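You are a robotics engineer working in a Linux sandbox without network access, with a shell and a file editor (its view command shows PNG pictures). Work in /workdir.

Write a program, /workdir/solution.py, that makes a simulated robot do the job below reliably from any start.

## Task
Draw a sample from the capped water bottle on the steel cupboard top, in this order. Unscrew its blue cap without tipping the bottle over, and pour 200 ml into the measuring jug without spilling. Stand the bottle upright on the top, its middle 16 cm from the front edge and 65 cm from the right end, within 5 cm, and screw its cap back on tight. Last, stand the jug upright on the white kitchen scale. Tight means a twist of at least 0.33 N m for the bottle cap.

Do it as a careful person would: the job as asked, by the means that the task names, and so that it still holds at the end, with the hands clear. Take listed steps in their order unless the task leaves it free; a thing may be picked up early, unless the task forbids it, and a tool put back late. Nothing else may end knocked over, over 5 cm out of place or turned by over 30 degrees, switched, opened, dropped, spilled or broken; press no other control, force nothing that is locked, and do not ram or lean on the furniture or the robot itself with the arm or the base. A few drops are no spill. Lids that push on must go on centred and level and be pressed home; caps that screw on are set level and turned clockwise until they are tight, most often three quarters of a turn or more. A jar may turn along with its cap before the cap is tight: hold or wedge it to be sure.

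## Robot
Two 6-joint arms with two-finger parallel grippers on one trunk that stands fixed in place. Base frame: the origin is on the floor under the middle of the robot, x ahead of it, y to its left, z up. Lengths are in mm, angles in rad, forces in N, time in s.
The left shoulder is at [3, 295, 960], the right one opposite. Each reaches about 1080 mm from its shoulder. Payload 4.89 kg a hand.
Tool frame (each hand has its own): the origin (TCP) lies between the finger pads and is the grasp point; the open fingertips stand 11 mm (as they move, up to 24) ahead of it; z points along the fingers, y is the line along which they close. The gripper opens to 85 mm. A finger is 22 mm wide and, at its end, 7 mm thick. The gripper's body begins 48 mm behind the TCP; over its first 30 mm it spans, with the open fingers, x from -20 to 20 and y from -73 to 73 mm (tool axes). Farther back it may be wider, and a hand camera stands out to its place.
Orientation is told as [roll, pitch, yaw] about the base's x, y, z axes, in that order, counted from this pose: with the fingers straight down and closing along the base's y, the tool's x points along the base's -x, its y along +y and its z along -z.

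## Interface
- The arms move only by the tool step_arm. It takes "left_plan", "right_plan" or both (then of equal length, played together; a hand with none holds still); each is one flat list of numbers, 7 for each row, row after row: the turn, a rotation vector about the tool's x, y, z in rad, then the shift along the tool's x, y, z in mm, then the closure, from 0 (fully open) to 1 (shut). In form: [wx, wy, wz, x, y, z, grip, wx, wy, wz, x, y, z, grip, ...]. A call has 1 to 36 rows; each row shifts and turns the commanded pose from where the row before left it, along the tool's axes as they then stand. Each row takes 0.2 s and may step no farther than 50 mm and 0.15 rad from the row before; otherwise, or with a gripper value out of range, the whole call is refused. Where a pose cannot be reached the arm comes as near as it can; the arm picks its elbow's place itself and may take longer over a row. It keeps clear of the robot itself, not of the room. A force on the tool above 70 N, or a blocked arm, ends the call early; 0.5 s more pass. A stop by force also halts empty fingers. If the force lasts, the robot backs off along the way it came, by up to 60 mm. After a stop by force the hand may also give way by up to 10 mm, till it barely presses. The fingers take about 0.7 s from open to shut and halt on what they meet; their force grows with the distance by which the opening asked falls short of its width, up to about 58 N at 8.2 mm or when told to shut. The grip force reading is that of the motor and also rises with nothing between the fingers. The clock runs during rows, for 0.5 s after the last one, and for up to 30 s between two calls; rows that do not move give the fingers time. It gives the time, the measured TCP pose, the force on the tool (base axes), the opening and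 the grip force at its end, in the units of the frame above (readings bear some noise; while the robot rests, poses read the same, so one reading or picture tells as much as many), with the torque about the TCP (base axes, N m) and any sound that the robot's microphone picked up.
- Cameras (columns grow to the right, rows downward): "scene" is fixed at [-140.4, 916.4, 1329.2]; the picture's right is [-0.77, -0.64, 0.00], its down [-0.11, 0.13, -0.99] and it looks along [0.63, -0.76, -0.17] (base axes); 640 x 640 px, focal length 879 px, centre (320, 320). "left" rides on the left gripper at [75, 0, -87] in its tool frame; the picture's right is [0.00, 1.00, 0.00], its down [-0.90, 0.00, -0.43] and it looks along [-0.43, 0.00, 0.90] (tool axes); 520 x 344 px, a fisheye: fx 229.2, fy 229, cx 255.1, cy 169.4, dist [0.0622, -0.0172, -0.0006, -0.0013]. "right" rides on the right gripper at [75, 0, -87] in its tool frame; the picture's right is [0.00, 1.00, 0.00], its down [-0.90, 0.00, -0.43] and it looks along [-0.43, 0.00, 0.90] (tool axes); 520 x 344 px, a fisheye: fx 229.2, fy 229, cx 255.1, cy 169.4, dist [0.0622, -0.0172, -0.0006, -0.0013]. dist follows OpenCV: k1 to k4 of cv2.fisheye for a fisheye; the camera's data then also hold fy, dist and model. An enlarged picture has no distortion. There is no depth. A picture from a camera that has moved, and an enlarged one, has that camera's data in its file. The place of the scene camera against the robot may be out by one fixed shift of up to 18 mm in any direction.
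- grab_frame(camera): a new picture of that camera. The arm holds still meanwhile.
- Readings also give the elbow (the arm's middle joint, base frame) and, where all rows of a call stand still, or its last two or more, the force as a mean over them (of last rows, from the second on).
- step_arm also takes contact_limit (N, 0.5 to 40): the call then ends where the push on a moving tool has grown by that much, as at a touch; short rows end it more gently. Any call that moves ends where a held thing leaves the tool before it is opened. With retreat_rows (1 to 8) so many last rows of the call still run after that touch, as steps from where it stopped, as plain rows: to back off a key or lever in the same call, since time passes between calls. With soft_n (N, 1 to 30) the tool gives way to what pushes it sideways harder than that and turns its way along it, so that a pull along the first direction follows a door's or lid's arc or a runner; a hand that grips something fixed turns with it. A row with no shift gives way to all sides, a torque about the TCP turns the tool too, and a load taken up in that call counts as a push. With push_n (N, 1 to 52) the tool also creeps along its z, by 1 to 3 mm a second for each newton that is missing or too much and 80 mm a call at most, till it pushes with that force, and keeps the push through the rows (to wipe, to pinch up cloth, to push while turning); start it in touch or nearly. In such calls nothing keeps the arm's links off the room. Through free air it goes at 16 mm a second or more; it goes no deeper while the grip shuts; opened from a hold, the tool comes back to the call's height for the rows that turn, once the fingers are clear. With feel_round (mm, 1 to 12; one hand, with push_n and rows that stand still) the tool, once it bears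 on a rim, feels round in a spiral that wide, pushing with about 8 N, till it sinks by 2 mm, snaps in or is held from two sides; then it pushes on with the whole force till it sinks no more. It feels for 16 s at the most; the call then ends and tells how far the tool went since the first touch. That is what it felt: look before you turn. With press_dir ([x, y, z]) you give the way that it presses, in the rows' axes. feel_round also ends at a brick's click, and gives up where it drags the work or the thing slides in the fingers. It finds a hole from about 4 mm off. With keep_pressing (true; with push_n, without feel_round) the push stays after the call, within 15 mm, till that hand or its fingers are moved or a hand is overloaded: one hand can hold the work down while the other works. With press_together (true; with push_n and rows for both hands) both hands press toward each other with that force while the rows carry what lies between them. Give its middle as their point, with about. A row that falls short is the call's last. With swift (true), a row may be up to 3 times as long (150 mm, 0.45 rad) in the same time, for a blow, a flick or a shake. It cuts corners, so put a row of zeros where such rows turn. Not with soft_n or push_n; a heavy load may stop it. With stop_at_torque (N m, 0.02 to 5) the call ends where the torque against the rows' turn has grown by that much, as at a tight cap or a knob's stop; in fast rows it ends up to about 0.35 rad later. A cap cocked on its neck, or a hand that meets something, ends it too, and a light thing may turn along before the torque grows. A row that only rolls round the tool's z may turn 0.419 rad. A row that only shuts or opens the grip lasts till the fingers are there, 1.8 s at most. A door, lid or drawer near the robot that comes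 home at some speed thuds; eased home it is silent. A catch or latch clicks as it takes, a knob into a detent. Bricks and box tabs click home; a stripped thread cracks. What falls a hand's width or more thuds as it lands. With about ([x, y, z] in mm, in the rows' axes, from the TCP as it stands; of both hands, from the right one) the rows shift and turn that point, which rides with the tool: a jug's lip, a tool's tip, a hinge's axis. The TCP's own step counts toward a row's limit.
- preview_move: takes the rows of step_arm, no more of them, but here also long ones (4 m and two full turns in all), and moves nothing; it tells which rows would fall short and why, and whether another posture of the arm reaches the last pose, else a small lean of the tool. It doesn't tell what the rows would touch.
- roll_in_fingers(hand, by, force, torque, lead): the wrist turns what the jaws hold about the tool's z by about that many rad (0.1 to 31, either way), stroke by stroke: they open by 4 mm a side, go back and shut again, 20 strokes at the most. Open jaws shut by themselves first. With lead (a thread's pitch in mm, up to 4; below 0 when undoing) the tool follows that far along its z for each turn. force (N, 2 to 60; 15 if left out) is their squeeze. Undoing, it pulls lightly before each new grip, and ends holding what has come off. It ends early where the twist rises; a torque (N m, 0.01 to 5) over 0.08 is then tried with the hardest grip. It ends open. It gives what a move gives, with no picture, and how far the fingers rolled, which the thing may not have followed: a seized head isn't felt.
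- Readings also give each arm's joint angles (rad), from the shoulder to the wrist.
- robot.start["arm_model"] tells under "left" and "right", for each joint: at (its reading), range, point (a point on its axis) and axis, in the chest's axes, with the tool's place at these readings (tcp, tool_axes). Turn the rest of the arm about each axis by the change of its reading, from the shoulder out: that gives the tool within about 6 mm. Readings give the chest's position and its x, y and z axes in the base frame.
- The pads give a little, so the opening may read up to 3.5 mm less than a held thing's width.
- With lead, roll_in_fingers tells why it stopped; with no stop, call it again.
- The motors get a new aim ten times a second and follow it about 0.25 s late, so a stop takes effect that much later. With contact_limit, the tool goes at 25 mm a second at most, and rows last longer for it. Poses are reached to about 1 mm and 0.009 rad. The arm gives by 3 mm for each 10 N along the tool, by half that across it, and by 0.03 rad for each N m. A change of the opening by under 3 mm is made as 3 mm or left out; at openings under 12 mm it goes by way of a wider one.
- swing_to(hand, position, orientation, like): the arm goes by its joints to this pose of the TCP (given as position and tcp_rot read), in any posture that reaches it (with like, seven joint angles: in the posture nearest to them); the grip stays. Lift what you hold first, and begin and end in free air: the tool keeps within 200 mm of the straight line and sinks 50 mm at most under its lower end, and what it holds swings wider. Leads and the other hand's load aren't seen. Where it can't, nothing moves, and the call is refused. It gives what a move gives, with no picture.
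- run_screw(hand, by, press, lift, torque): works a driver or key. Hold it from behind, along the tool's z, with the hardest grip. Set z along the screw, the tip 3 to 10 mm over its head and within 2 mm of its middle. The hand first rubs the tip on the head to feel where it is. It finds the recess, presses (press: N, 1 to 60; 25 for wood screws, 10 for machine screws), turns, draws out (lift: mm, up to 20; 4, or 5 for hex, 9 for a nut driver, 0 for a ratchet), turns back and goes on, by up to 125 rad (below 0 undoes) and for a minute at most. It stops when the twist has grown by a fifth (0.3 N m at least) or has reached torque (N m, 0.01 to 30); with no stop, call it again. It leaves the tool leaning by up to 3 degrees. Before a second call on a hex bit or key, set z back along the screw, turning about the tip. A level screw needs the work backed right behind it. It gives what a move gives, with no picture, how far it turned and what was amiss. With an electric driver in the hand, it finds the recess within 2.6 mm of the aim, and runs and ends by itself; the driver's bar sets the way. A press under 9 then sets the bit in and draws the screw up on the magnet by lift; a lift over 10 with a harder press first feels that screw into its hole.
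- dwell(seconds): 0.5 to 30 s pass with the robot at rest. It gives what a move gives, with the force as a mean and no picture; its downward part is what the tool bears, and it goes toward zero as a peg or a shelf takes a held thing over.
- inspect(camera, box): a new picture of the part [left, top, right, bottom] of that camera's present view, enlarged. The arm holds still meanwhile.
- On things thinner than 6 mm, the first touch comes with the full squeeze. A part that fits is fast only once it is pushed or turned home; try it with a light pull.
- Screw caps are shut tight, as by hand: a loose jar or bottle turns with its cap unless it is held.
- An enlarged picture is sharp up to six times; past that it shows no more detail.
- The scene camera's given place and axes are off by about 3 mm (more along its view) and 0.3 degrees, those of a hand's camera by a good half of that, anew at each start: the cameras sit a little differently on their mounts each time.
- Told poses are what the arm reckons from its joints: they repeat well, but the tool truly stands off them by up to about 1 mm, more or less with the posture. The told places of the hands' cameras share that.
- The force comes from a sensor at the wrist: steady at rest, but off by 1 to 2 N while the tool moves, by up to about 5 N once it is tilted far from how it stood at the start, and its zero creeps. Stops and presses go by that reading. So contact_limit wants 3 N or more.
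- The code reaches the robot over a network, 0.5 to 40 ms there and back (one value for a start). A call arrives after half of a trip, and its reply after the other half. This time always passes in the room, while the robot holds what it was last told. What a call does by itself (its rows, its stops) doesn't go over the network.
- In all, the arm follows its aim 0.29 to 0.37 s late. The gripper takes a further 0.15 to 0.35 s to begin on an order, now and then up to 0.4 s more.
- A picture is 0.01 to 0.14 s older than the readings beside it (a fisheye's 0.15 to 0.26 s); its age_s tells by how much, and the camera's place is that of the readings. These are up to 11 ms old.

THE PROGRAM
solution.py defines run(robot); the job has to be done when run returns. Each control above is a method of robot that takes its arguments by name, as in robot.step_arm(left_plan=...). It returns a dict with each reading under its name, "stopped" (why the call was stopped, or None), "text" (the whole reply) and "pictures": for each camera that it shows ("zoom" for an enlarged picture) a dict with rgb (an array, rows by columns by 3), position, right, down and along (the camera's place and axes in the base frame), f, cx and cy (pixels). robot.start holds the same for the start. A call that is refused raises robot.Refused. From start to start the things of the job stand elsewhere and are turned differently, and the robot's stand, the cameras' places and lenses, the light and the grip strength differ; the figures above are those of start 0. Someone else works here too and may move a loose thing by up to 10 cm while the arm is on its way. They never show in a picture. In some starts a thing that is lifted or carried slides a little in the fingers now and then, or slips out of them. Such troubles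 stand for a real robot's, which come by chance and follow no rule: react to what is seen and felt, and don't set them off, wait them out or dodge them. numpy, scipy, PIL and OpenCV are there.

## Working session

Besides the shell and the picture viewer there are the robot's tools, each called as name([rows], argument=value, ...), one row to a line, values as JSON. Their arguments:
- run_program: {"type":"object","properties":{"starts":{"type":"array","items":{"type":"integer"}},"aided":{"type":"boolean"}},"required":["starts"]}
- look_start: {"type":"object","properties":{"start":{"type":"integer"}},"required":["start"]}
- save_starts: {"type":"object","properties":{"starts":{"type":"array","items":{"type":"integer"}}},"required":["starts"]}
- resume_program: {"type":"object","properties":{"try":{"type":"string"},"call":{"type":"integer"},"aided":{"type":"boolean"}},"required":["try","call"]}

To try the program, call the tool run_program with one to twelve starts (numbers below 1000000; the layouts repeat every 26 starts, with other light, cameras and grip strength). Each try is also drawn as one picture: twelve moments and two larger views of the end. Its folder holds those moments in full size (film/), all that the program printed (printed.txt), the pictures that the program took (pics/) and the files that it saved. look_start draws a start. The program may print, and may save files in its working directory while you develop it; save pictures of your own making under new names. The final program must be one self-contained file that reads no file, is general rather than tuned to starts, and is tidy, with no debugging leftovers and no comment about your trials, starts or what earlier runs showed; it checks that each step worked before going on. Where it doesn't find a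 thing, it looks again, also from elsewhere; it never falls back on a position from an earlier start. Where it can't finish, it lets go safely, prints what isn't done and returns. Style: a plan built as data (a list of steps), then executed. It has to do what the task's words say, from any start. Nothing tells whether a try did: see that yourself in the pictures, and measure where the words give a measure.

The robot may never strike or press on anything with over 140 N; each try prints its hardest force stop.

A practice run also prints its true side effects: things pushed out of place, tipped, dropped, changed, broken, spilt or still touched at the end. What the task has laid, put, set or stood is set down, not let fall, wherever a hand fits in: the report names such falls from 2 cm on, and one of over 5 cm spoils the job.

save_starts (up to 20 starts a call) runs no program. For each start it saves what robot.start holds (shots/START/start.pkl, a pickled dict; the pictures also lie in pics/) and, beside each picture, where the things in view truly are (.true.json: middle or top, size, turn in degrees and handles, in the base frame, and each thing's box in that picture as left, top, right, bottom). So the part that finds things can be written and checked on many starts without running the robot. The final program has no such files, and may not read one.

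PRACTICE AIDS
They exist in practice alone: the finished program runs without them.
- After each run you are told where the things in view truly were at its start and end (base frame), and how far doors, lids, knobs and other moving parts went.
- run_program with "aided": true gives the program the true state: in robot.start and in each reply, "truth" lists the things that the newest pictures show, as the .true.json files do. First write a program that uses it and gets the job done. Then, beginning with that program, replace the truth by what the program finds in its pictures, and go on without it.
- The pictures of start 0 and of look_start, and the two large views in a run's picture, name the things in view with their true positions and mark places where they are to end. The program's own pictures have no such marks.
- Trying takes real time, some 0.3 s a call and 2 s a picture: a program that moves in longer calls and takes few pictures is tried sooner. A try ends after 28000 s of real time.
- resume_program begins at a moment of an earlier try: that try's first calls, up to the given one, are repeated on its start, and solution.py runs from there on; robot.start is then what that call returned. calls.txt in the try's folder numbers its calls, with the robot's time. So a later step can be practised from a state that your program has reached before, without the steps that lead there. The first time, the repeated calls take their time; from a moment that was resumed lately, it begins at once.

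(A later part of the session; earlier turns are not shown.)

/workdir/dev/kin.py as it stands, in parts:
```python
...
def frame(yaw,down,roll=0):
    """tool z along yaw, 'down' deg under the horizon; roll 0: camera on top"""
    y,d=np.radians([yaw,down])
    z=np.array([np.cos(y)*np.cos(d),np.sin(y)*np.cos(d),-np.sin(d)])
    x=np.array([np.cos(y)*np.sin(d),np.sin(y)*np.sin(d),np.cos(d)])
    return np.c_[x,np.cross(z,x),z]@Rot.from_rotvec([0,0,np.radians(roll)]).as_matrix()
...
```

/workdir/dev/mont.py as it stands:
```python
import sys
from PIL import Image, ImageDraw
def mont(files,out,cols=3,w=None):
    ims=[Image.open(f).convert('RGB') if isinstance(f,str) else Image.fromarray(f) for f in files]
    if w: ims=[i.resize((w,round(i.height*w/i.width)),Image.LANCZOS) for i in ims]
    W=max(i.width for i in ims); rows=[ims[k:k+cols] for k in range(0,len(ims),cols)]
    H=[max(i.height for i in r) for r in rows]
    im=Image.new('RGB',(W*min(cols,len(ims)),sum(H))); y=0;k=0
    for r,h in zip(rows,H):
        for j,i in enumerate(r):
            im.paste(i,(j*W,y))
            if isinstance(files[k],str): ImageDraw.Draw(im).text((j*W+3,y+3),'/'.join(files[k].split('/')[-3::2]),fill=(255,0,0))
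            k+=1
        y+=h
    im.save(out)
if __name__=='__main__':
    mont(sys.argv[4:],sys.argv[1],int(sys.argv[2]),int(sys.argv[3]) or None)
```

```bash
cd /workdir/dev; P=../runs/007_start2/pics; head -9 $P/../printed.txt | cut -c1-150; ls $P | grep png | tr '\n' ' '; python3 mont.py /tmp/a.png 4 480 $(ls $P/*_left.png | head -3) $(ls $P/*zoom.png | tail -2)
```

```text
hard left t 265.9 p [700.0, -99.3, 1036.7] rot [-2.06, 1.567, 0.47] F [-0.1, -1.3, -1.0] T [-0.03, -0.24, 0.29] gap 46.8 36.1 q [0.478, 0.55, 0.0, 1.5
hard right t 267.4 p [700.4, -99.3, 1139.7] rot [0.021, 0.004, 0.258] F [-0.5, 1.1, 0.1] T [0.03, -0.03, -0.03] gap 30.4 58.7 q [0.269, 0.532, 0.0, 0.
0.03 0.237 0.19 0.15 [37.0, 39.0] []
0.03 0.218 0.52 -0.11 [36.0, 38.0] []
0.03 0.199 0.81 -0.5 [35.0, 37.0] []
0.03 0.173 1.1 -0.77 [35.0, 36.0] []
0.03 0.148 1.25 -0.91 [34.0, 35.0] []
0.03 0.119 1.37 -1.0 [34.0, 35.0] []
0.03 0.091 1.41 -1.1 [33.0, 34.0] []
150_zoom.png 151_right.png 199_left.png 201_left.png 203_left.png 208_left.png 209_scene.png 210_zoom.png 215_left.png 217_left.png 218_zoom.png 
```

View /tmp/a.png

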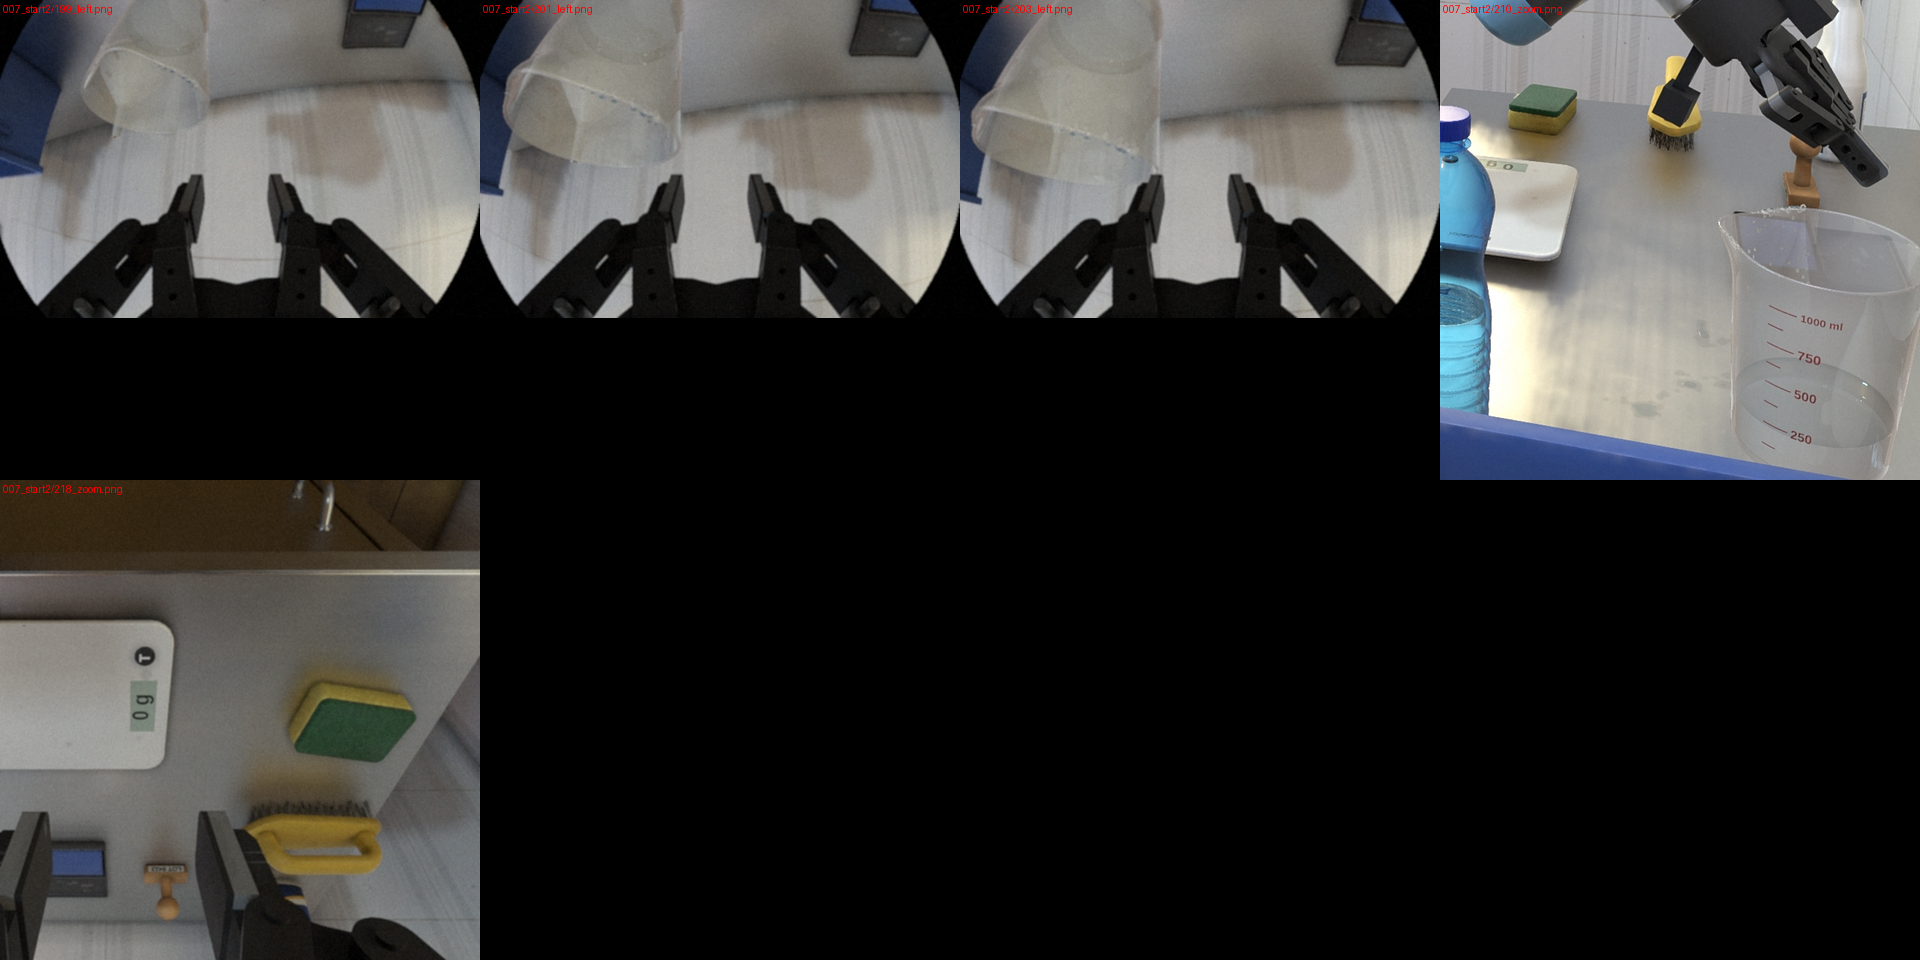

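```bash
cd /workdir/dev; df -h /workdir | tail -1; cat > p1_core.py <<'EOF'
"""Draws a 200 ml sample from a capped water bottle into a measuring jug.

The left hand holds and pours the bottle and carries the jug; the right hand
works the cap and does most of the looking. Lengths are in mm, volumes in ml,
angles in degrees unless a name or a comment says otherwise.
"""
import itertools
import warnings
from dataclasses import dataclass

import cv2
import numpy as np
from scipy import ndimage, optimize
from scipy.spatial.transform import Rotation

# ---------------------------------------------------------------- the task

SAMPLE_ML = 200
PLACE_FROM_FRONT = 160
PLACE_FROM_RIGHT = 650
PLACE_TOLERANCE = 50
TIGHT_NM = 0.33

# ------------------------------------------------------ shapes of the things

TOP_Z = 900.0
TOP_DEPTH = 600.0
BOTTLE_PROFILE = np.array([  # height, outer radius
    (0, 22), (5, 28), (12, 31), (105, 31), (120, 28.3), (138, 25.1), (155, 26.5),
    (170, 29.5), (182, 31.3), (192, 30), (202, 25.5), (210, 18.5), (215, 12.5), (234, 12.5)])
BOTTLE_WALL = 0.5
WAIST_Z = 138.0
MOUTH_Z = 234.0
MOUTH_RADIUS = 11.0
CAP_TOP_Z = 237.0
CAP_RADIUS = 15.4
CAP_HEIGHT = 14.0
CAP_LEAD = 3.0
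JUG_HEIGHT = 145.0
JUG_RIM_RADIUS = 57.0
JUG_FOOT_RADIUS = 51.0
SCALE_HEIGHT = 18.0

# ------------------------------------------------------------------ geometry

UP = np.array([0.0, 0.0, 1.0])
AHEAD = np.array([1.0, 0.0, 0.0])
FINGERS_DOWN = np.diag([-1.0, 1.0, -1.0])


class Trouble(Exception):
    """A step could not be done, or its check failed."""


def unit(vector):
    return vector / np.linalg.norm(vector, axis=-1, keepdims=True)


def heading(angle):
    """Level unit vectors at these angles from the base's x."""
    angle = np.radians(angle)
    return np.stack([np.cos(angle), np.sin(angle), np.zeros_like(angle)], -1)


def bearing(vector):
    return float(np.degrees(np.arctan2(vector[1], vector[0])))


def wrapped(angle):
    return (angle + 180) % 360 - 180


def apart(a, b):
    """Distance in plan."""
    return float(np.hypot(a[0] - b[0], a[1] - b[1]))


def at_height(point, z):
    return np.array([point[0], point[1], z], float)


def turn(axis, angle):
    return Rotation.from_rotvec(np.asarray(axis, float) * np.radians(angle)).as_matrix()


def turn_onto(a, b):
    """The least rotation that takes direction a to direction b."""
    return Rotation.align_vectors([b], [a])[0].as_matrix()


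def lean(axis):
    """The angle of a unit vector from the vertical."""
    return float(np.degrees(np.arccos(np.clip(axis[2], -1, 1))))


def pointing(yaw, dip=0.0, roll=0.0):
    """Tool axes with the fingers along yaw, dipped under the horizon; at roll 0 the camera is on top."""
    level = heading(yaw)
    axes = np.column_stack([UP, np.cross(level, UP), level])
    return axes @ turn([0, -1, 0], dip) @ turn(UP, roll)


@dataclass(frozen=True)
class Pose:
    position: np.ndarray
    axes: np.ndarray

    def to_base(self, points):
        return np.asarray(points, float) @ self.axes.T + self.position

    def to_local(self, points):
        return (np.asarray(points, float) - self.position) @ self.axes

    def shifted(self, shift):
        return Pose(self.position + shift, self.axes)

    def raised(self, by):
        return self.shifted(UP * by)

    def at_height(self, z):
        return Pose(at_height(self.position, z), self.axes)

    def backed(self, by):
        return self.shifted(-by * self.axes[:, 2])

    def rolled(self, by):
        return Pose(self.position, self.axes @ turn(UP, by))

    def step_to(self, other):
        """The rotation vector (rad) and the shift that lead to the other pose, in this pose's axes."""
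        return Rotation.from_matrix(self.axes.T @ other.axes).as_rotvec(), self.to_local(other.position)

    def toward(self, other, part):
        spin, shift = self.step_to(other)
        return Pose(self.to_base(shift * part), self.axes @ Rotation.from_rotvec(spin * part).as_matrix())


@dataclass(frozen=True)
class Standing:
    """A thing that stands upright: the middle of its foot and its turn."""
    foot: np.ndarray
    yaw: float = 0.0

    @property
    def pose(self):
        return Pose(self.foot, turn(UP, self.yaw))


# ------------------------------------------------------- reach and clearance

ARM_BASES = {"left": np.array([60.0, 420.0, 960.0]), "right": np.array([60.0, -420.0, 960.0])}
ARM_LENGTH = 817.0
WRIST_BEHIND_TCP = 242.0
WRIST_LINK = 100.0
WRIST_OFFSET = 134.0


def wrist(hand, pose, high):
    """The first wrist joint's place and the reach that is left, with that joint over or under the tool."""
    base = ARM_BASES[hand]
    centre = pose.backed(WRIST_BEHIND_TCP).position
    skew = np.degrees(np.arcsin(min(1.0, WRIST_OFFSET / apart(centre, base))))
    outward = heading(bearing(centre - base) + (skew if hand == "left" else -skew))
    link = unit(np.cross(np.cross(UP, outward), pose.axes[:, 2]))
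    joint = centre + WRIST_LINK * (-link if high else link)
    return joint, ARM_LENGTH - np.hypot((joint - base) @ outward, joint[2] - base[2])


def hand_balls(hand, pose, high, gap, fingers=True):
    """Balls (x, y, z, radius) that cover a hand and its wrist."""
    balls = [(0, 0, -72, 30), (0, 0, -105, 42), (0, 0, -145, 42), (0, 0, -185, 42),
             (0, 0, -WRIST_BEHIND_TCP, 60), (82, 0, -101, 26), (-50, 0, -125, 30)]
    if fingers:
        for side in (-1, 1):
            balls += [(0, side * (gap / 2 + 4), z, 12) for z in (12, -5)]
            balls += [(0, side * (gap / 2 + 14), -32, 20), (0, side * max(gap / 2 + 12, 44), -65, 23)]
    balls = np.array(balls, float)
    balls[:, :3] = pose.to_base(balls[:, :3])
    return np.vstack([balls, [*wrist(hand, pose, high)[0], 62]])


def bottle_radius(height):
    return np.interp(height, *BOTTLE_PROFILE.T)


def bottle_balls(foot, axis):
    heights = np.r_[16:190:16, 222]
    return np.column_stack([foot + heights[:, None] * axis, np.maximum(bottle_radius(heights), 17) + 1])


def bottle_posts(bottle):
    """Upright cylinders (x, y, radius, top) that cover the standing bottle."""
    x, y, z = bottle.foot
    return [(x, y, 32, z + 212), (x, y, 17, z + CAP_TOP_Z)]


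def jug_posts(jug):
    """Upright cylinders that cover the jug's body, spout and handle."""
    top = jug.foot[2] + JUG_HEIGHT + 3
    parts = ((0, JUG_RIM_RADIUS + 2), (-60, 16), (66, 14), (80, 14))
    return [(*(jug.foot + out * heading(jug.yaw))[:2], radius, top) for out, radius in parts]


def clearance(balls, posts):
    """The least distance between any ball and any post."""
    posts = np.array(posts, float)
    aside = np.linalg.norm(balls[:, None, :2] - posts[:, :2], axis=-1) - posts[:, 2]
    above = balls[:, None, 2] - posts[:, 3]
    outside = np.hypot(np.maximum(aside, 0), np.maximum(above, 0))
    inside = np.minimum(np.maximum(aside, above), 0)
    return float((outside + inside - balls[:, None, 3]).min())


# ------------------------------------------------------ water in the bottle

SLICE = 0.5
SLICE_HEIGHTS = np.arange(1 + SLICE / 2, MOUTH_Z, SLICE)
SLICE_RADII = bottle_radius(SLICE_HEIGHTS) - BOTTLE_WALL


def volume_under(level, tilt):
    """The water in the tilted bottle when its surface lies so far above the middle of the foot."""
    tilt = np.radians(max(tilt, 0.01))
    dry = np.clip((SLICE_HEIGHTS * np.cos(tilt) - level) / np.sin(tilt) / SLICE_RADII, -1, 1)
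    areas = SLICE_RADII ** 2 * (np.arccos(dry) - dry * np.sqrt(1 - dry ** 2))
    return areas.sum() * SLICE / 1000


def level_of(volume, tilt):
    levels = np.arange(-40.0, 245.0, 1.5)
    return np.interp(volume, [volume_under(level, tilt) for level in levels], levels)


def volume_kept(tilt):
    """What the bottle keeps at this tilt once the flow has ended."""
    lip = MOUTH_Z * np.cos(np.radians(tilt)) - MOUTH_RADIUS * np.sin(np.radians(tilt))
    return volume_under(lip, tilt)


def tilt_keeping(volume):
    tilts = np.arange(100.0, 20.0, -0.25)
    return float(np.interp(volume, [volume_kept(tilt) for tilt in tilts], tilts))


# ------------------------------------------------------------------ the robot

ROW_SECONDS = 0.2
MAX_ROWS = 36
FULL_GAP = 85.0


class Camera:
    """A picture with the geometry of the camera that took it."""

    def __init__(self, picture):
        self.data = picture
        self.rgb = np.asarray(picture["rgb"], np.float32)
        axes = np.column_stack([picture["right"], picture["down"], picture["along"]])
        self.pose = Pose(np.asarray(picture["position"], float), axes)
        self.focal = np.array([picture["f"], picture.get("fy", picture["f"])])
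        self.centre = np.array([picture["cx"], picture["cy"]])
        self.fisheye = picture.get("dist")

    def pixels_of_local(self, local):
        if self.fisheye is None:
            scale = 1 / np.maximum(local[..., 2], 1e-3)
        else:
            radius = np.hypot(local[..., 0], local[..., 1]) + 1e-9
            angle = np.arctan2(radius, local[..., 2])
            scale = angle * np.polyval([*self.fisheye[::-1], 1], angle ** 2) / radius
        return self.centre + self.focal * local[..., :2] * scale[..., None]

    def pixels(self, points):
        return self.pixels_of_local(self.pose.to_local(points))

    def sees(self, points, margin=2):
        pixels = self.pixels(points)
        return ((pixels >= margin) & (pixels <= np.array(self.rgb.shape[1::-1]) - margin)).all(-1)

    def sample(self, image, points):
        """The values of an image of this camera where these points of the room fall."""
        pixels = np.clip(self.pixels(points) - 0.5, -9, 9999).astype(np.float32)
        flat = pixels.reshape(-1, 2)
        grid = np.pad(flat, ((0, -len(flat) % 1024), (0, 0))).reshape(-1, 1024, 2)
        values = cv2.remap(image, grid, None, cv2.INTER_LINEAR, borderMode=cv2.BORDER_REPLICATE)
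        return values.reshape(-1, *image.shape[2:])[:len(flat)].reshape(pixels.shape[:-1] + image.shape[2:])


class Link:
    """Passes calls to the robot and keeps its newest readings."""

    def __init__(self, robot):
        self.robot = robot
        self.readings = dict(robot.start)

    def call(self, control, **arguments):
        try:
            reply = getattr(self.robot, control)(**arguments)
        except self.robot.Refused as refusal:
            raise Trouble(f"{control} was refused: {refusal}") from None
        self.readings.update(reply)
        return reply

    def picture(self, camera):
        return Camera(self.call("grab_frame", camera=camera)["pictures"][camera])

    def enlarged(self, camera, lens, local_target, radius):
        """An enlarged picture of a ball whose middle is given in the camera's axes."""
        middle = lens.pixels_of_local(local_target)
        half = max(lens.focal[0] * np.arctan2(radius, np.linalg.norm(local_target)), 30)
        size = np.array(lens.rgb.shape[1::-1])
        half = min(half, size.min() / 2)
        middle = np.clip(middle, half, size - half)
        box = [int(value) for value in (*(middle - half), *(middle + half))]
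        return Camera(self.call("inspect", camera=camera, box=box)["pictures"]["zoom"])


class Arm:
    def __init__(self, link, name):
        self.link = link
        self.name = name
        self.closure = max(0.0, 1 - self.gap / FULL_GAP)
        self.lens = Camera(link.readings["pictures"][name])
        self.mount = Pose(self.pose.to_local(self.lens.pose.position), self.pose.axes.T @ self.lens.pose.axes)

    def reading(self, name):
        return self.link.readings[f"{self.name}_{name}"]

    @property
    def pose(self):
        axes = Rotation.from_euler("xyz", self.reading("tcp_rot")).as_matrix() @ FINGERS_DOWN
        return Pose(np.array(self.reading("position"), float), axes)

    @property
    def gap(self):
        return self.reading("finger_gap")

    def play(self, rows, **options):
        """Runs rows of turn and shift; returns why they were stopped, or None."""
        plan = [float(value) for row in rows for value in (*row, self.closure)]
        return self.link.call("step_arm", **{f"{self.name}_plan": plan}, **options)["stopped"]

    def set_jaws(self, gap):
        self.closure = 1 - gap / FULL_GAP
        self.play([np.zeros(6)])

    def travel(self, *waypoints, speed=150.0, spin=26.0, **options):
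        """Goes through the waypoints, easing in and out; returns why it was stopped, or None."""
        poses = [self.pose, *waypoints]
        steps = [a.step_to(b) for a, b in itertools.pairwise(poses)]
        times = np.cumsum([0] + [max(np.degrees(np.linalg.norm(rotation)) / spin,
                                     np.linalg.norm(shift) / speed, 1e-3) for rotation, shift in steps])

        def pose_at(time):
            leg = min(np.searchsorted(times, time, "right"), len(steps)) - 1
            return poses[leg].toward(poses[leg + 1], (time - times[leg]) / (times[leg + 1] - times[leg]))

        calls = int(np.ceil(times[-1] / (ROW_SECONDS * MAX_ROWS)))
        part = np.linspace(0, 1, int(np.ceil(times[-1] / calls / ROW_SECONDS)) + 1)
        for call in range(calls):
            path = [pose_at(time) for time in (call + part ** 2 * (3 - 2 * part)) * times[-1] / calls]
            stopped = self.play([np.concatenate(a.step_to(b)) for a, b in itertools.pairwise(path)], **options)
            if stopped:
                return stopped
        return None

    def miss(self, target):
        rotation, shift = self.pose.step_to(target)
        return np.linalg.norm(shift), np.degrees(np.linalg.norm(rotation))

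    def move(self, *waypoints, exact=False, **pace):
        """Goes through the waypoints and checks that the last one is reached."""
        stopped = self.travel(*waypoints, **pace)
        for _ in range(3):
            distance, angle = self.miss(waypoints[-1])
            if stopped or (distance < 0.5 and angle < 0.25) or (not exact and distance < 4 and angle < 1.5):
                break
            stopped = self.travel(waypoints[-1], **pace)
        distance, angle = self.miss(waypoints[-1])
        if stopped or distance > 8 or angle > 3:
            raise Trouble(f"the {self.name} hand did not get to its aim: {stopped or f'{distance:.0f} mm short'}")

    def feel(self, target, force, speed=12.0):
        """Creeps toward the target; tells whether it touched something on the way."""
        return self.travel(target, speed=speed, contact_limit=force) is not None

    def swing(self, target, joints):
        with warnings.catch_warnings():
            warnings.simplefilter("ignore")
            angles = Rotation.from_matrix(target.axes @ FINGERS_DOWN).as_euler("xyz")
        self.link.call("swing_to", hand=self.name, position=target.position.tolist(),
                       orientation=angles.tolist(), like=list(joints))
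        self.move(target)

    def load(self, seconds=1.0):
        """The downward force on the hand, as a mean at rest."""
        return -self.link.call("dwell", seconds=seconds)[f"{self.name}_mean force"][2]

    def picture(self):
        return self.link.picture(self.name)

    def close_up(self, target, radius):
        return self.link.enlarged(self.name, self.lens, self.mount.to_local(self.pose.to_local(target)), radius)

    def viewing(self, eye, target):
        """The pose that puts the camera at eye, with the target in the part of its view that the fingers leave free."""
        sight = np.asarray(target, float) - eye
        axes = pointing(bearing(sight), lean(unit(sight)) - 90 + 11, 180)
        return Pose(eye - axes @ self.mount.position, axes)


EOF
python3 - <<'EOF'
exec(open('/workdir/dev/p1_core.py').read())
import sys; sys.path.insert(0,'.')
from kin import frame
print(np.abs(pointing(20,35,50)-frame(20,35,50)).max())
import pickle
for s in range(0,40,5):
    d=pickle.load(open(f'/workdir/shots/{s}/start.pkl','rb'))
    class R: start=d
    L=Link(R); print([ (Arm(L,h).mount.position.round(1), Arm(L,h).mount.axes[:,2].round(3)) for h in ('left','right')])
EOF
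```

```text
/dev/vda        252G  1.6G   80G   2% /
1.1102230246251565e-16
[(array([ 74.2,   0.9, -87.7]), array([-0.429, -0.   ,  0.903])), (array([ 74.3,  -0.3, -87.6]), array([-0.429,  0.001,  0.903]))]
[(array([ 74.6,   1.5, -87.5]), array([-0.429,  0.001,  0.903])), (array([ 74.5,  -0.2, -87.9]), array([-0.43 ,  0.002,  0.903]))]
[(array([ 76.3,  -0.7, -87.2]), array([-0.431, -0.001,  0.903])), (array([ 75.4,   0.8, -87.7]), array([-0.431, -0.001,  0.903]))]
[(array([ 74.5,  -1.2, -87.2]), array([-0.432, -0.   ,  0.902])), (array([ 75.8,  -0. , -87.7]), array([-0.432, -0.   ,  0.902]))]
[(array([ 76.5,  -0.4, -87.4]), array([-0.429, -0.001,  0.903])), (array([ 75.1,   1. , -87.6]), array([-0.429, -0.001,  0.903]))]
[(array([ 75.7,   0.7, -87.2]), array([-0.431, -0.001,  0.902])), (array([ 74.5,   0.4, -87.6]), array([-0.432, -0.002,  0.902]))]
[(array([ 75.4,   1. , -87.3]), array([-0.431,  0.   ,  0.902])), (array([ 74.6,  -0.1, -87.9]), array([-0.431,  0.001,  0.902]))]
[(array([ 74.5,   1.2, -87.4]), array([-0.431, -0.   ,  0.903])), (array([ 74.4,  -0.6, -87.9]), array([-0.43 , -0.001,  0.903]))]
```

```bash
cd /workdir/dev; python3 - <<'EOF'
exec(open('/workdir/dev/p1_core.py').read())
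import pickle
ref=None
for s in range(0,12):
    d=pickle.load(open(f'/workdir/shots/{s}/start.pkl','rb'))
    class R: start=d
    L=Link(R); a=Arm(L,'right'); c=a.lens
    g=cv2.GaussianBlur(c.rgb.mean(-1),(0,0),.6)
    # finger inner edges on row 215 and palm top in column 230
    def edge(v,sg):
        dv=np.gradient(np.log(v+10))*sg; i=dv.argmax(); return i+.5*(dv[i-1]-dv[i+1])/(dv[i-1]-2*dv[i]+dv[i+1])
    l=165+edge(g[208:216,165:195].mean(0),1); r=315+edge(g[208:216,315:345].mean(0),-1); p=290+edge(g[290:315,215:225].mean(1),-1)
    told=c.pixels(a.pose.to_base([[11,-42.5,5],[11,42.5,5],[20,-10,-48]]))
    print(s,np.round([l,r,p],2),'told',told[0,0].round(2),told[1,0].round(2),told[2,1].round(2),a.mount.position.round(1))
EOF
```

```text
0 [176.34 330.59 301.12] told 171.16 339.45 284.31 [ 74.3  -0.3 -87.6]
1 [177.64 333.02 301.77] told 170.02 337.41 286.64 [ 75.6   0.7 -87.5]
2 [177.46 332.87 299.73] told 172.47 340.54 283.91 [ 74.4  -0.8 -87.7]
3 [177.84 334.1  302.1 ] told 169.35 337.3 284.56 [ 74.7   0.9 -87.6]
4 [176.89 331.56 300.08] told 170.44 337.87 286.15 [ 75.4   0.3 -87.6]
5 [178.16 335.21 306.72] told 171.2 338.89 283.53 [ 74.5  -0.2 -87.9]
6 [172.32 332.02 308.01] told 169.87 337.71 284.41 [ 74.7   0.7 -87.6]
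7 [178.08 329.61 295.22] told 169.59 336.8 283.69 [ 74.9   1.  -88.1]
8 [176.63 335.18 308.73] told 170.99 338.14 286.93 [ 75.8   0.3 -87.6]
9 [174.36 331.94 304.99] told 170.31 337.23 287.74 [ 76.1   0.7 -87.6]
10 [178.19 335.39 303.2 ] told 170.01 337.3 285.55 [ 75.4   0.8 -87.7]
11 [182.97 337.96 301.87] told 170.19 337.98 282.33 [ 74.2   0.6 -88. ]
```

```bash
cd /workdir/dev; cat > p3_steps.py <<'EOF'
# -------------------------------------------------------------------- the job

RIGHT_PARK = Pose(np.array([470.0, -430.0, 1320.0]), pointing(0, 90, 180))
LEFT_LEVEL = Pose(np.array([490.0, 190.0, 1250.0]), pointing(-30))
LEFT_LEVEL_JOINTS = (0, -0.4, 0, 2.0, 0, -1.0, 0)
LEFT_DIPPED = Pose(np.array([600.0, 230.0, 1250.0]), pointing(-20, 50, 180))
LEFT_DIPPED_JOINTS = (0, 0, 0, 1.5, 2.0, 1.5, 0)
WORK_AREA = np.array([830.0, 0.0, TOP_Z + 70])
OVERVIEW_EYES = ([560, -170, 1440], [640, -20, 1440], [600, -330, 1400])
BOTTLE_GRIP_GAP = 43.0
CAP_GRIP_Z = CAP_TOP_Z + 2
CAP_LOOK_ROLLS = (-90, 90)
RIM_GRIP_GAP = 40.0
RIM_GRIP_DEPTH = 8.0


@dataclass(frozen=True)
class Hold:
    """Where the held bottle's foot and axis lie in the tool's axes."""
    foot: np.ndarray
    axis: np.ndarray

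    def tool_pose(self, height, place, yaw, tilt=0.0, spin=0.0):
        """The tool pose that puts the point at this height of the bottle's axis at the place."""
        axes = turn(heading(yaw), tilt) @ pointing(yaw + spin) @ turn_onto(self.axis, AHEAD)
        return Pose(place - axes @ (self.foot + height * self.axis), axes)

    def balls(self, tool):
        return bottle_balls(tool.to_base(self.foot), tool.axes @ self.axis)

    def tilt(self, tool):
        return lean(tool.axes @ self.axis)


PLAIN_HOLD = Hold(-WAIST_Z * AHEAD, AHEAD)


@dataclass(frozen=True)
class Pouring:
    """A way to tilt the held bottle with its mouth over the jug."""
    hold: Hold
    jug: Standing
    yaw: float
    spin: float
    short: float

    def pose(self, tilt):
        """The lowest pose at this tilt that keeps the hand and the bottle off the jug."""
        aim = self.jug.foot - self.short * heading(bearing(self.jug.foot - ARM_BASES["left"]))
        aim = aim - 6 * np.cross(heading(self.yaw), UP)
        tool = self.hold.tool_pose(MOUTH_Z, aim + UP * (JUG_HEIGHT + 35), self.yaw, tilt, self.spin)
        balls = np.vstack([self.hold.balls(tool), hand_balls("left", tool, True, 50)])
        raised = 0
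        while clearance(balls + [0, 0, raised, 0], jug_posts(self.jug)) < 13:
            raised += 2
        return tool.raised(raised)


class Job:
    def __init__(self, robot):
        self.link = Link(robot)
        self.left = Arm(self.link, "left")
        self.right = Arm(self.link, "right")
        self.corner = self.bottle = self.jug = self.scale = None
        self.hold = PLAIN_HOLD

    def survey(self):
        self.right.move(RIGHT_PARK)
        self.corner = find_corner(self.right.picture())
        self.left.swing(LEFT_LEVEL, LEFT_LEVEL_JOINTS)
        views = []
        for eye in OVERVIEW_EYES[:2]:
            self.right.move(self.right.viewing(np.array(eye, float), WORK_AREA))
            views.append(self.right.close_up(WORK_AREA, 330))
        self.bottle = find_bottle(views)
        self.jug = find_jug(views, TOP_Z)
        self.scale = find_scale([self.right.picture()])
        self.right.move(self.right.viewing(self.jug.foot + [-230, -130, 480], self.jug.foot + UP * 110))
        self.jug = find_jug([self.right.close_up(self.jug.foot + UP * 110, 150)], TOP_Z)
        self.right.move(RIGHT_PARK.shifted([60, 130, 0]))

    def grasp_at(self, foot):
        """The level grasp at the waist of a bottle standing there that best avoids the jug."""
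        def merit(yaw):
            grasp = PLAIN_HOLD.tool_pose(0, foot, yaw)
            room = min(clearance(hand_balls("left", grasp.backed(back), True, FULL_GAP), jug_posts(self.jug))
                       for back in (0, 50, 100, 150))
            return min(room, 50) - 0.2 * abs(yaw + 30)
        return PLAIN_HOLD.tool_pose(0, foot, max(range(-50, 21, 5), key=merit))

    def take_bottle(self):
        self.left.set_jaws(FULL_GAP)
        for _ in range(5):
            grasp = self.grasp_at(self.bottle.foot)
            self.left.move(grasp.backed(150).at_height(self.left.pose.position[2]), grasp.backed(150))
            seen = find_bottle([self.left.picture()], self.bottle)
            moved, self.bottle = apart(seen.foot, self.bottle.foot) > 15, seen
            if moved:
                continue
            grasp = Pose(self.bottle.foot + UP * WAIST_Z, grasp.axes)
            self.left.move(grasp.backed(65), speed=80)
            seen = find_bottle([self.left.picture()], self.bottle)
            moved, self.bottle = apart(seen.foot, self.bottle.foot) > 8, seen
            if moved:
                self.left.move(grasp.backed(150), speed=80)
                continue
            grasp = Pose(self.bottle.foot + UP * WAIST_Z, grasp.axes)
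            self.left.move(grasp, speed=50, exact=True)
            self.empty_load = self.left.load()
            self.left.set_jaws(BOTTLE_GRIP_GAP)
            self.hold = find_hold(self.left.picture(), self.left.pose, PLAIN_HOLD)
            return
        raise Trouble("the bottle keeps moving")

    def over_neck(self, foot, height, roll=0):
        return Pose(foot + UP * height, pointing(bearing(foot - ARM_BASES["right"]) - 10, 90, 180 + roll))

    def centre_over(self, foot, height, finder):
        found = []
        for roll in CAP_LOOK_ROLLS:
            self.right.move(self.over_neck(foot, height, roll))
            found.append(finder(self.right.close_up(foot + UP * MOUTH_Z, 45), foot))
        return np.mean(found, axis=0)

    def unscrew_cap(self):
        foot = self.bottle.foot
        self.right.set_jaws(56)
        self.right.move(self.over_neck(foot, 310))
        foot = self.centre_over(foot, 295, find_cap)
        self.right.move(self.over_neck(foot, 275), exact=True)
        self.right.move(self.over_neck(foot, CAP_GRIP_Z), speed=30, exact=True)
        reply = self.link.call("roll_in_fingers", hand="right", by=-15, force=30, lead=-CAP_LEAD, torque=1.5)
        print(reply["stopped"], reply["fingers rolled"])
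        self.right.closure = 1.0
        self.right.picture()
        self.right.move(self.right.pose.raised(50), speed=30)
        self.right.picture()
        self.right.move(self.over_neck(foot, 310))
        self.right.picture()

    def look_at_jug(self):
        target = self.jug.foot + UP * 110
        self.right.move(self.right.viewing(at_height(self.jug.foot + [-270, -230, 0], 1350), target))
        return find_jug([self.right.close_up(target, 190)], TOP_Z, self.jug)

    def plan_pouring(self, first_tilt, last_tilt):
        def merit(way):
            poses = [way.pose(tilt) for tilt in (first_tilt, last_tilt)]
            slack = min(wrist("left", pose, True)[1] for pose in poses)
            return (3 * min(slack, 20) - 0.3 * poses[1].position[2] - 0.5 * way.spin - 0.7 * way.short
                    - 0.3 * abs(way.yaw + 10))
        ways = [Pouring(self.hold, self.jug, yaw, spin, short)
                for yaw in range(-40, 21, 10) for spin in (0, 12, 24) for short in (0, 15)]
        return max(ways, key=merit)

    def pour(self):
        self.jug = self.look_at_jug()
        self.left.picture()
        self.left.move(self.left.pose.raised(15), speed=25)
        print("weight", self.left.load() - self.empty_load)
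        self.hold = find_hold(self.left.picture(), self.left.pose, self.hold)
        high = self.left.pose.at_height(TOP_Z + JUG_HEIGHT + 25 + WAIST_Z)
        self.left.move(high, speed=80)
        stage = np.array([730.0, 130.0, TOP_Z + 310])
        views = []
        for tilt in (0, 25, 45):
            self.left.move(self.hold.tool_pose(WAIST_Z, stage, -15, tilt), speed=80, spin=15)
            self.left.load()
            views.append((self.left.picture(), self.left.pose))
        print("weight", self.left.load() - self.empty_load)
        volume = find_volume(views, self.hold)
        ready = tilt_keeping(volume) - 10
        last = tilt_keeping(volume - SAMPLE_ML)
        for _ in range(4):
            way = self.plan_pouring(ready, last)
            print("way", way.yaw, way.spin, way.short, [wrist("left", way.pose(t), True)[1] for t in (ready, last)])
            over = way.pose(ready)
            self.left.move(over.backed(60).raised(40), speed=80, spin=12)
            self.left.move(over, speed=50, spin=12)
            self.hold = find_hold(self.left.picture(), self.left.pose, self.hold)
            seen = self.look_at_jug()
            moved, self.jug = apart(seen.foot, self.jug.foot) > 10, seen
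            if not moved:
                break
        for part in (0.5, 0.85, 1.0):
            tilt = tilt_keeping(volume - part * SAMPLE_ML)
            now = self.hold.tilt(self.left.pose)
            onset = tilt_keeping(volume) - 1
            if now < onset:
                self.left.move(way.pose(onset), speed=30, spin=4)
            self.left.move(way.pose(tilt), speed=10, spin=0.9, exact=True)
            print("flow", [round(self.left.load(2.0), 2) for _ in range(6)], self.hold.tilt(self.left.pose), tilt)
            self.left.picture()
        for tilt in (75, 60):
            self.left.move(way.pose(tilt), speed=40, spin=10)
            self.left.load()
            self.left.picture()
        self.left.move(self.left.pose.raised(50), speed=80)
        self.left.move(self.hold.tool_pose(WAIST_Z, stage, -15, 45), speed=80, spin=15)
        self.left.move(self.hold.tool_pose(WAIST_Z, stage, -15, 0), speed=80, spin=15)
        print("weight", self.left.load() - self.empty_load)

    def stand_bottle(self):
        self.jug = self.look_at_jug()
        self.right.move(RIGHT_PARK.shifted([60, 100, 0]))
        self.hold = find_hold(self.left.picture(), self.left.pose, self.hold)
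        foot = self.corner.pose.to_base([PLACE_FROM_FRONT, PLACE_FROM_RIGHT, 0])
        grasp = self.grasp_at(foot)
        down = self.hold.tool_pose(0, foot, bearing(grasp.axes[:, 2]))
        self.left.move(down.at_height(self.left.pose.position[2]), speed=80)
        self.left.move(down.raised(20), speed=80)
        self.hold = find_hold(self.left.picture(), self.left.pose, self.hold)
        down = self.hold.tool_pose(0, foot, bearing(grasp.axes[:, 2]))
        self.left.move(down.raised(8), speed=30, exact=True)
        print("touched", self.left.feel(down.raised(-8), 4), self.left.pose.position - down.position)
        self.left.set_jaws(70)
        self.left.move(grasp, speed=20, exact=True)
        self.left.set_jaws(BOTTLE_GRIP_GAP)
        self.hold = find_hold(self.left.picture(), self.left.pose, PLAIN_HOLD)
        self.bottle = Standing(foot)

    def screw_cap_on(self):
        foot = self.bottle.foot
        self.right.move(self.over_neck(foot, 320))
        self.right.picture()
        foot = self.centre_over(foot, 305, find_mouth)
        self.right.move(self.over_neck(foot, CAP_GRIP_Z + 22), speed=40, exact=True)
        self.right.picture()
        print("touched", self.right.feel(self.over_neck(foot, CAP_GRIP_Z - 2), 5), self.right.pose.position)
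        reply = self.link.call("roll_in_fingers", hand="right", by=15, force=30, lead=CAP_LEAD, torque=0.55)
        print(reply["stopped"], reply["fingers rolled"], self.right.pose.position)
        self.right.set_jaws(0)
        before = self.right.reading("torque")[2]
        stopped = self.right.travel(self.right.pose.rolled(25), spin=6, stop_at_torque=0.55)
        print("twist", self.right.reading("torque")[2] - before, stopped, self.right.gap)
        self.right.set_jaws(56)
        self.right.move(self.right.pose.raised(60), speed=60)
        self.right.picture()
        self.left.picture()

    def let_go_of_bottle(self):
        self.right.move(RIGHT_PARK)
        self.left.set_jaws(FULL_GAP)
        self.left.move(self.left.pose.backed(150), speed=70)
        find_bottle([self.left.picture()], self.bottle)
        self.left.move(self.left.pose.at_height(LEFT_LEVEL.position[2]), LEFT_LEVEL)
        self.left.swing(LEFT_DIPPED, LEFT_DIPPED_JOINTS)

    def rim_grasp(self):
        """The pinch of the jug's wall that is in reach and best avoids the spout, the handle and the bottle."""
        def grasp(angle, side, dip):
            along = heading(angle + side)
            axes = turn(np.cross(UP, heading(angle)), 2.4) @ pointing(bearing(along), dip, 180)
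            return Pose(self.jug.foot + (JUG_RIM_RADIUS - 1) * heading(angle) + UP * (JUG_HEIGHT - RIM_GRIP_DEPTH), axes)

        def merit(choice):
            angle, side, dip = choice
            pose = grasp(*choice)
            from_handle = abs(wrapped(angle - self.jug.yaw))
            slack = min(wrist("left", pose.raised(up), False)[1] for up in (0, 50))
            balls = hand_balls("left", pose, False, RIM_GRIP_GAP, fingers=False)
            room = min(clearance(balls[1:], jug_posts(self.jug)), clearance(balls, bottle_posts(self.bottle)) - 15)
            return (4 * min(slack, 15) + 3 * min(room, 12) + 2 * min(from_handle - 40, 130 - from_handle, 8)
                    - 0.25 * abs(wrapped(angle + side + 20)) - 0.4 * abs(dip - 55))
        choices = [(angle, side, dip) for angle in range(0, 360, 10) for side in (-90, 90)
                   for dip in (70, 55, 45, 36, 28) if -100 <= wrapped(angle + side) <= 50]
        best = max(choices, key=merit)
        print("rim grasp", best, merit(best), wrist("left", grasp(*best), False)[1])
        return grasp(*best)

    def take_jug(self):
        self.jug = self.look_at_jug()
        self.scale = find_scale([self.right.picture()])
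        self.left.set_jaws(RIM_GRIP_GAP)
        for _ in range(5):
            grasp = self.rim_grasp()
            self.left.move(grasp.raised(110).shifted(-60 * heading(bearing(grasp.position - ARM_BASES["left"]))))
            self.left.move(grasp.raised(45), speed=80)
            self.left.picture()
            seen = self.look_at_jug()
            moved, self.jug = apart(seen.foot, self.jug.foot) > 8, seen
            if moved:
                self.left.move(self.left.pose.raised(60).shifted([-60, 20, 0]))
                continue
            print("touched", self.left.feel(grasp, 5, speed=20))
            self.left.picture()
            self.empty_load = self.left.load()
            self.left.set_jaws(0)
            print("gap", self.left.gap, self.left.reading("gripper_force"))
            return

    def stand_jug_on_scale(self):
        start = self.left.pose
        in_hand = start.to_local(self.jug.foot)
        self.left.move(start.raised(38), speed=30)
        print("weight", self.left.load() - self.empty_load, self.left.gap)
        self.left.picture()
        self.right.close_up(self.jug.foot + UP * 130, 190)
        axes = turn(UP, wrapped(-20 - bearing(start.axes[:, 2]))) @ start.axes
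        down = Pose(self.scale.foot + UP * SCALE_HEIGHT - axes @ in_hand, axes)
        self.left.move(down.raised(20), speed=60, spin=15)
        self.left.picture()
        self.right.move(self.right.viewing(np.array([560.0, -140.0, 1380.0]), self.scale.foot + UP * 60))
        self.right.close_up(self.scale.foot + UP * 60, 220)
        print("touched", self.left.feel(down.raised(-10), 4), self.left.pose.position - down.position)
        self.left.set_jaws(RIM_GRIP_GAP)
        self.left.move(self.left.pose.raised(60), speed=50)
        self.left.move(self.left.viewing(self.scale.foot + [-190, 170, 400], self.scale.foot + [0, 70, 20]))
        self.right.close_up(self.scale.foot + UP * 60, 220)
        self.left.close_up(self.scale.foot + [0, 100, 18], 70)


PLAN = [
    ("find the things on the top", Job.survey),
    ("take hold of the bottle", Job.take_bottle),
    ("unscrew the cap", Job.unscrew_cap),
    ("pour the sample into the jug", Job.pour),
    ("stand the bottle on its place", Job.stand_bottle),
    ("screw the cap on tight", Job.screw_cap_on),
    ("let go of the bottle", Job.let_go_of_bottle),
    ("take hold of the jug", Job.take_jug),
    ("stand the jug on the scale", Job.stand_jug_on_scale),
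]


def run(robot):
    job = Job(robot)
    for index, (what, step) in enumerate(PLAN):
        try:
            print("==", what, job.link.readings["time_s"])
            step(job)
        except Trouble as trouble:
            print(f"Could not {what}: {trouble}")
            print("Not done: " + "; ".join(name for name, _ in PLAN[index:]))
            return
    print("The job is done.")
EOF
cat > log.py <<'EOF'

# ---- development logging
import json as _json, sys as _sys
_T={}; _LOG=open('log.jsonl','w'); _call=Link.call
def _logged(self,control,**k):
    r=_call(self,control,**k)
    for t in (r.get('truth') or []): _T[t['name']]=t
    f=_sys._getframe(1); st=[]
    while f:
        st.append(f'{f.f_code.co_name}:{f.f_lineno}'); f=f.f_back
        if f and f.f_code.co_name=='run': break
    rec={a:b for a,b in r.items() if a not in('text','pictures','arm_model') and 'chest' not in a and not isinstance(b,dict)}
    rec.update(control=control,stack=st[::-1],args={a:b for a,b in k.items() if 'plan' not in a},pics=list(r.get('pictures') or []))
    rec['extra']=[l for l in r['text'].split('\n') if not l.startswith(('left_','right_','chest','time_s','left joints','right joints','taken')) and 'it has an f' not in l]
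    _LOG.write(_json.dumps(rec,default=lambda o:np.asarray(o).tolist())+'\n'); _LOG.flush()
    return r
Link.call=_logged
EOF
cat > aid.py <<'EOF'

_run=run
def run(robot):
    for t in robot.start['truth']: _T[t['name']]=t
    _run(robot)
def _st(n,z=TOP_Z): t=_T[n]; return Standing(at_height(t.get('centre') or t['top'],z),t['yaw'])
def find_corner(p): return Standing(_st('kitchen scale pan').foot+[-125,-994,0])
def find_bottle(v,near=None): return _st('capped water bottle')
def find_jug(v,z,near=None): return _st('measuring jug',z)
def find_scale(v,near=None): return _st('kitchen scale pan')
def find_hold(p,tool,near): return PLAIN_HOLD
def find_cap(v,foot): return _st('bottle cap').foot
def find_mouth(v,foot): return _st('capped water bottle').foot
def find_volume(v,hold): return 460.
EOF
cat p1_core.py p3_steps.py log.py aid.py > ../solution.py
```

```text
(no output)
```

run_program(starts=[0], aided=true)

```text
start 0: the program ran to its end; ended at 14 s after 10 calls; force stops 0; side effects: none; picture: runs/008_start0/film.png
truly, at the start (base frame, mm): capped water bottle middle [752.0, -81.0, 1017.0], turned -71.0 degrees; measuring jug middle [996.0, 27.0, 972.0], turned -178.0 degrees; packing cupboard top top [842.0, -100.0, 900.0], turned -90.0 degrees; kitchen scale pan top [665.0, 194.0, 918.0], turned 180.0 degrees; bottle cap middle [752.0, -81.0, 1130.0], turned -71.0 degrees
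truly, at the end (base frame, mm): capped water bottle middle [752.0, -81.0, 1017.0], turned -71.0 degrees; measuring jug middle [996.0, 27.0, 972.0], turned -178.0 degrees; packing cupboard top top [842.0, -100.0, 900.0], turned -90.0 degrees; kitchen scale pan top [665.0, 194.0, 918.0], turned 180.0 degrees; bottle cap middle [752.0, -81.0, 1130.0], turned -71.0 degrees; kitchen scale tare button middle [610.0, 298.0, 919.0], slid to -0.0 (shut 0.0, open 2.0); kitchen scale middle [665.0, 212.0, 909.0], turned 180.0 degrees
truly, parts that move: kitchen scale tare button slides from 0 (shut) to 2 (open) mm: -0 at the start, -0 to -0 on the way, -0 at the end
== find the things on the top 0.0
Could not find the things on the top: the right hand did not get to its aim: 70 mm short
Not done: find the things on the top; take hold of the bottle; unscrew the cap; pour the sample into the jug; stand the bottle on its place; screw the cap on tight; let go of the bottle; take hold of the jug; stand the jug on the scale
```

```bash
cd /workdir/dev; python3 - <<'EOF'
s=open('p1_core.py').read()
a=s.index('    def viewing(')
s=s[:a]+'''    def viewing(self, eye, target):
        """The pose within reach that puts the camera nearest to eye, with the target in view above the fingers."""
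        eye = np.array(eye, float)
        while True:
            sight = target - eye
            axes = pointing(bearing(sight), lean(unit(sight)) - 90 + 11, 180)
            pose = Pose(eye - axes @ self.mount.position, axes)
            if wrist(self.name, pose, False)[1] > 20:
                return pose
            eye += 10 * unit(at_height(ARM_BASES[self.name], 1250) - eye)


'''
open('p1_core.py','w').write(s)
EOF
cat p1_core.py p3_steps.py log.py aid.py > ../solution.py
```

```text
(no output)
```

run_program(starts=[0], aided=true)

```text
start 0: the program ran to its end; ended at 112 s after 49 calls; force stops 0; side effects: sealed is still touched; sealed/cap is still touched; picture: runs/009_start0/film.png
truly, at the start (base frame, mm): capped water bottle middle [752.0, -81.0, 1017.0], turned -71.0 degrees; measuring jug middle [996.0, 27.0, 972.0], turned -178.0 degrees; packing cupboard top top [842.0, -100.0, 900.0], turned -90.0 degrees; kitchen scale pan top [665.0, 194.0, 918.0], turned 180.0 degrees; bottle cap middle [752.0, -81.0, 1130.0], turned -71.0 degrees
truly, at the end (base frame, mm): capped water bottle middle [752.0, -81.0, 1017.0], turned -66.0 degrees; measuring jug middle [996.0, 27.0, 972.0], turned -178.0 degrees; packing cupboard top top [842.0, -100.0, 900.0], turned -90.0 degrees; kitchen scale pan top [665.0, 194.0, 918.0], turned 180.0 degrees; bottle cap middle [751.0, -82.0, 1197.0], turned -62.0 degrees; funnel middle [1008.0, -200.0, 962.0], turned -180.0 degrees; kitchen scale middle [665.0, 212.0, 909.0], turned 180.0 degrees; ink pad middle [978.0, 200.0, 908.0], turned -90.0 degrees; kitchen scale tare button middle [610.0, 298.0, 919.0], slid to -0.0 (shut 0.0, open 2.0)
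truly, parts that move: kitchen scale tare button slides from 0 (shut) to 2 (open) mm: -0 at the start, -0 to -0 on the way, -0 at the end
== find the things on the top 0.0
== take hold of the bottle 16.6
== unscrew the cap 30.4
it has come off its thread and is still held -8.901
Could not unscrew the cap: the right hand did not get to its aim: 4 mm short
Not done: unscrew the cap; pour the sample into the jug; stand the bottle on its place; screw the cap on tight; let go of the bottle; take hold of the jug; stand the jug on the scale
```

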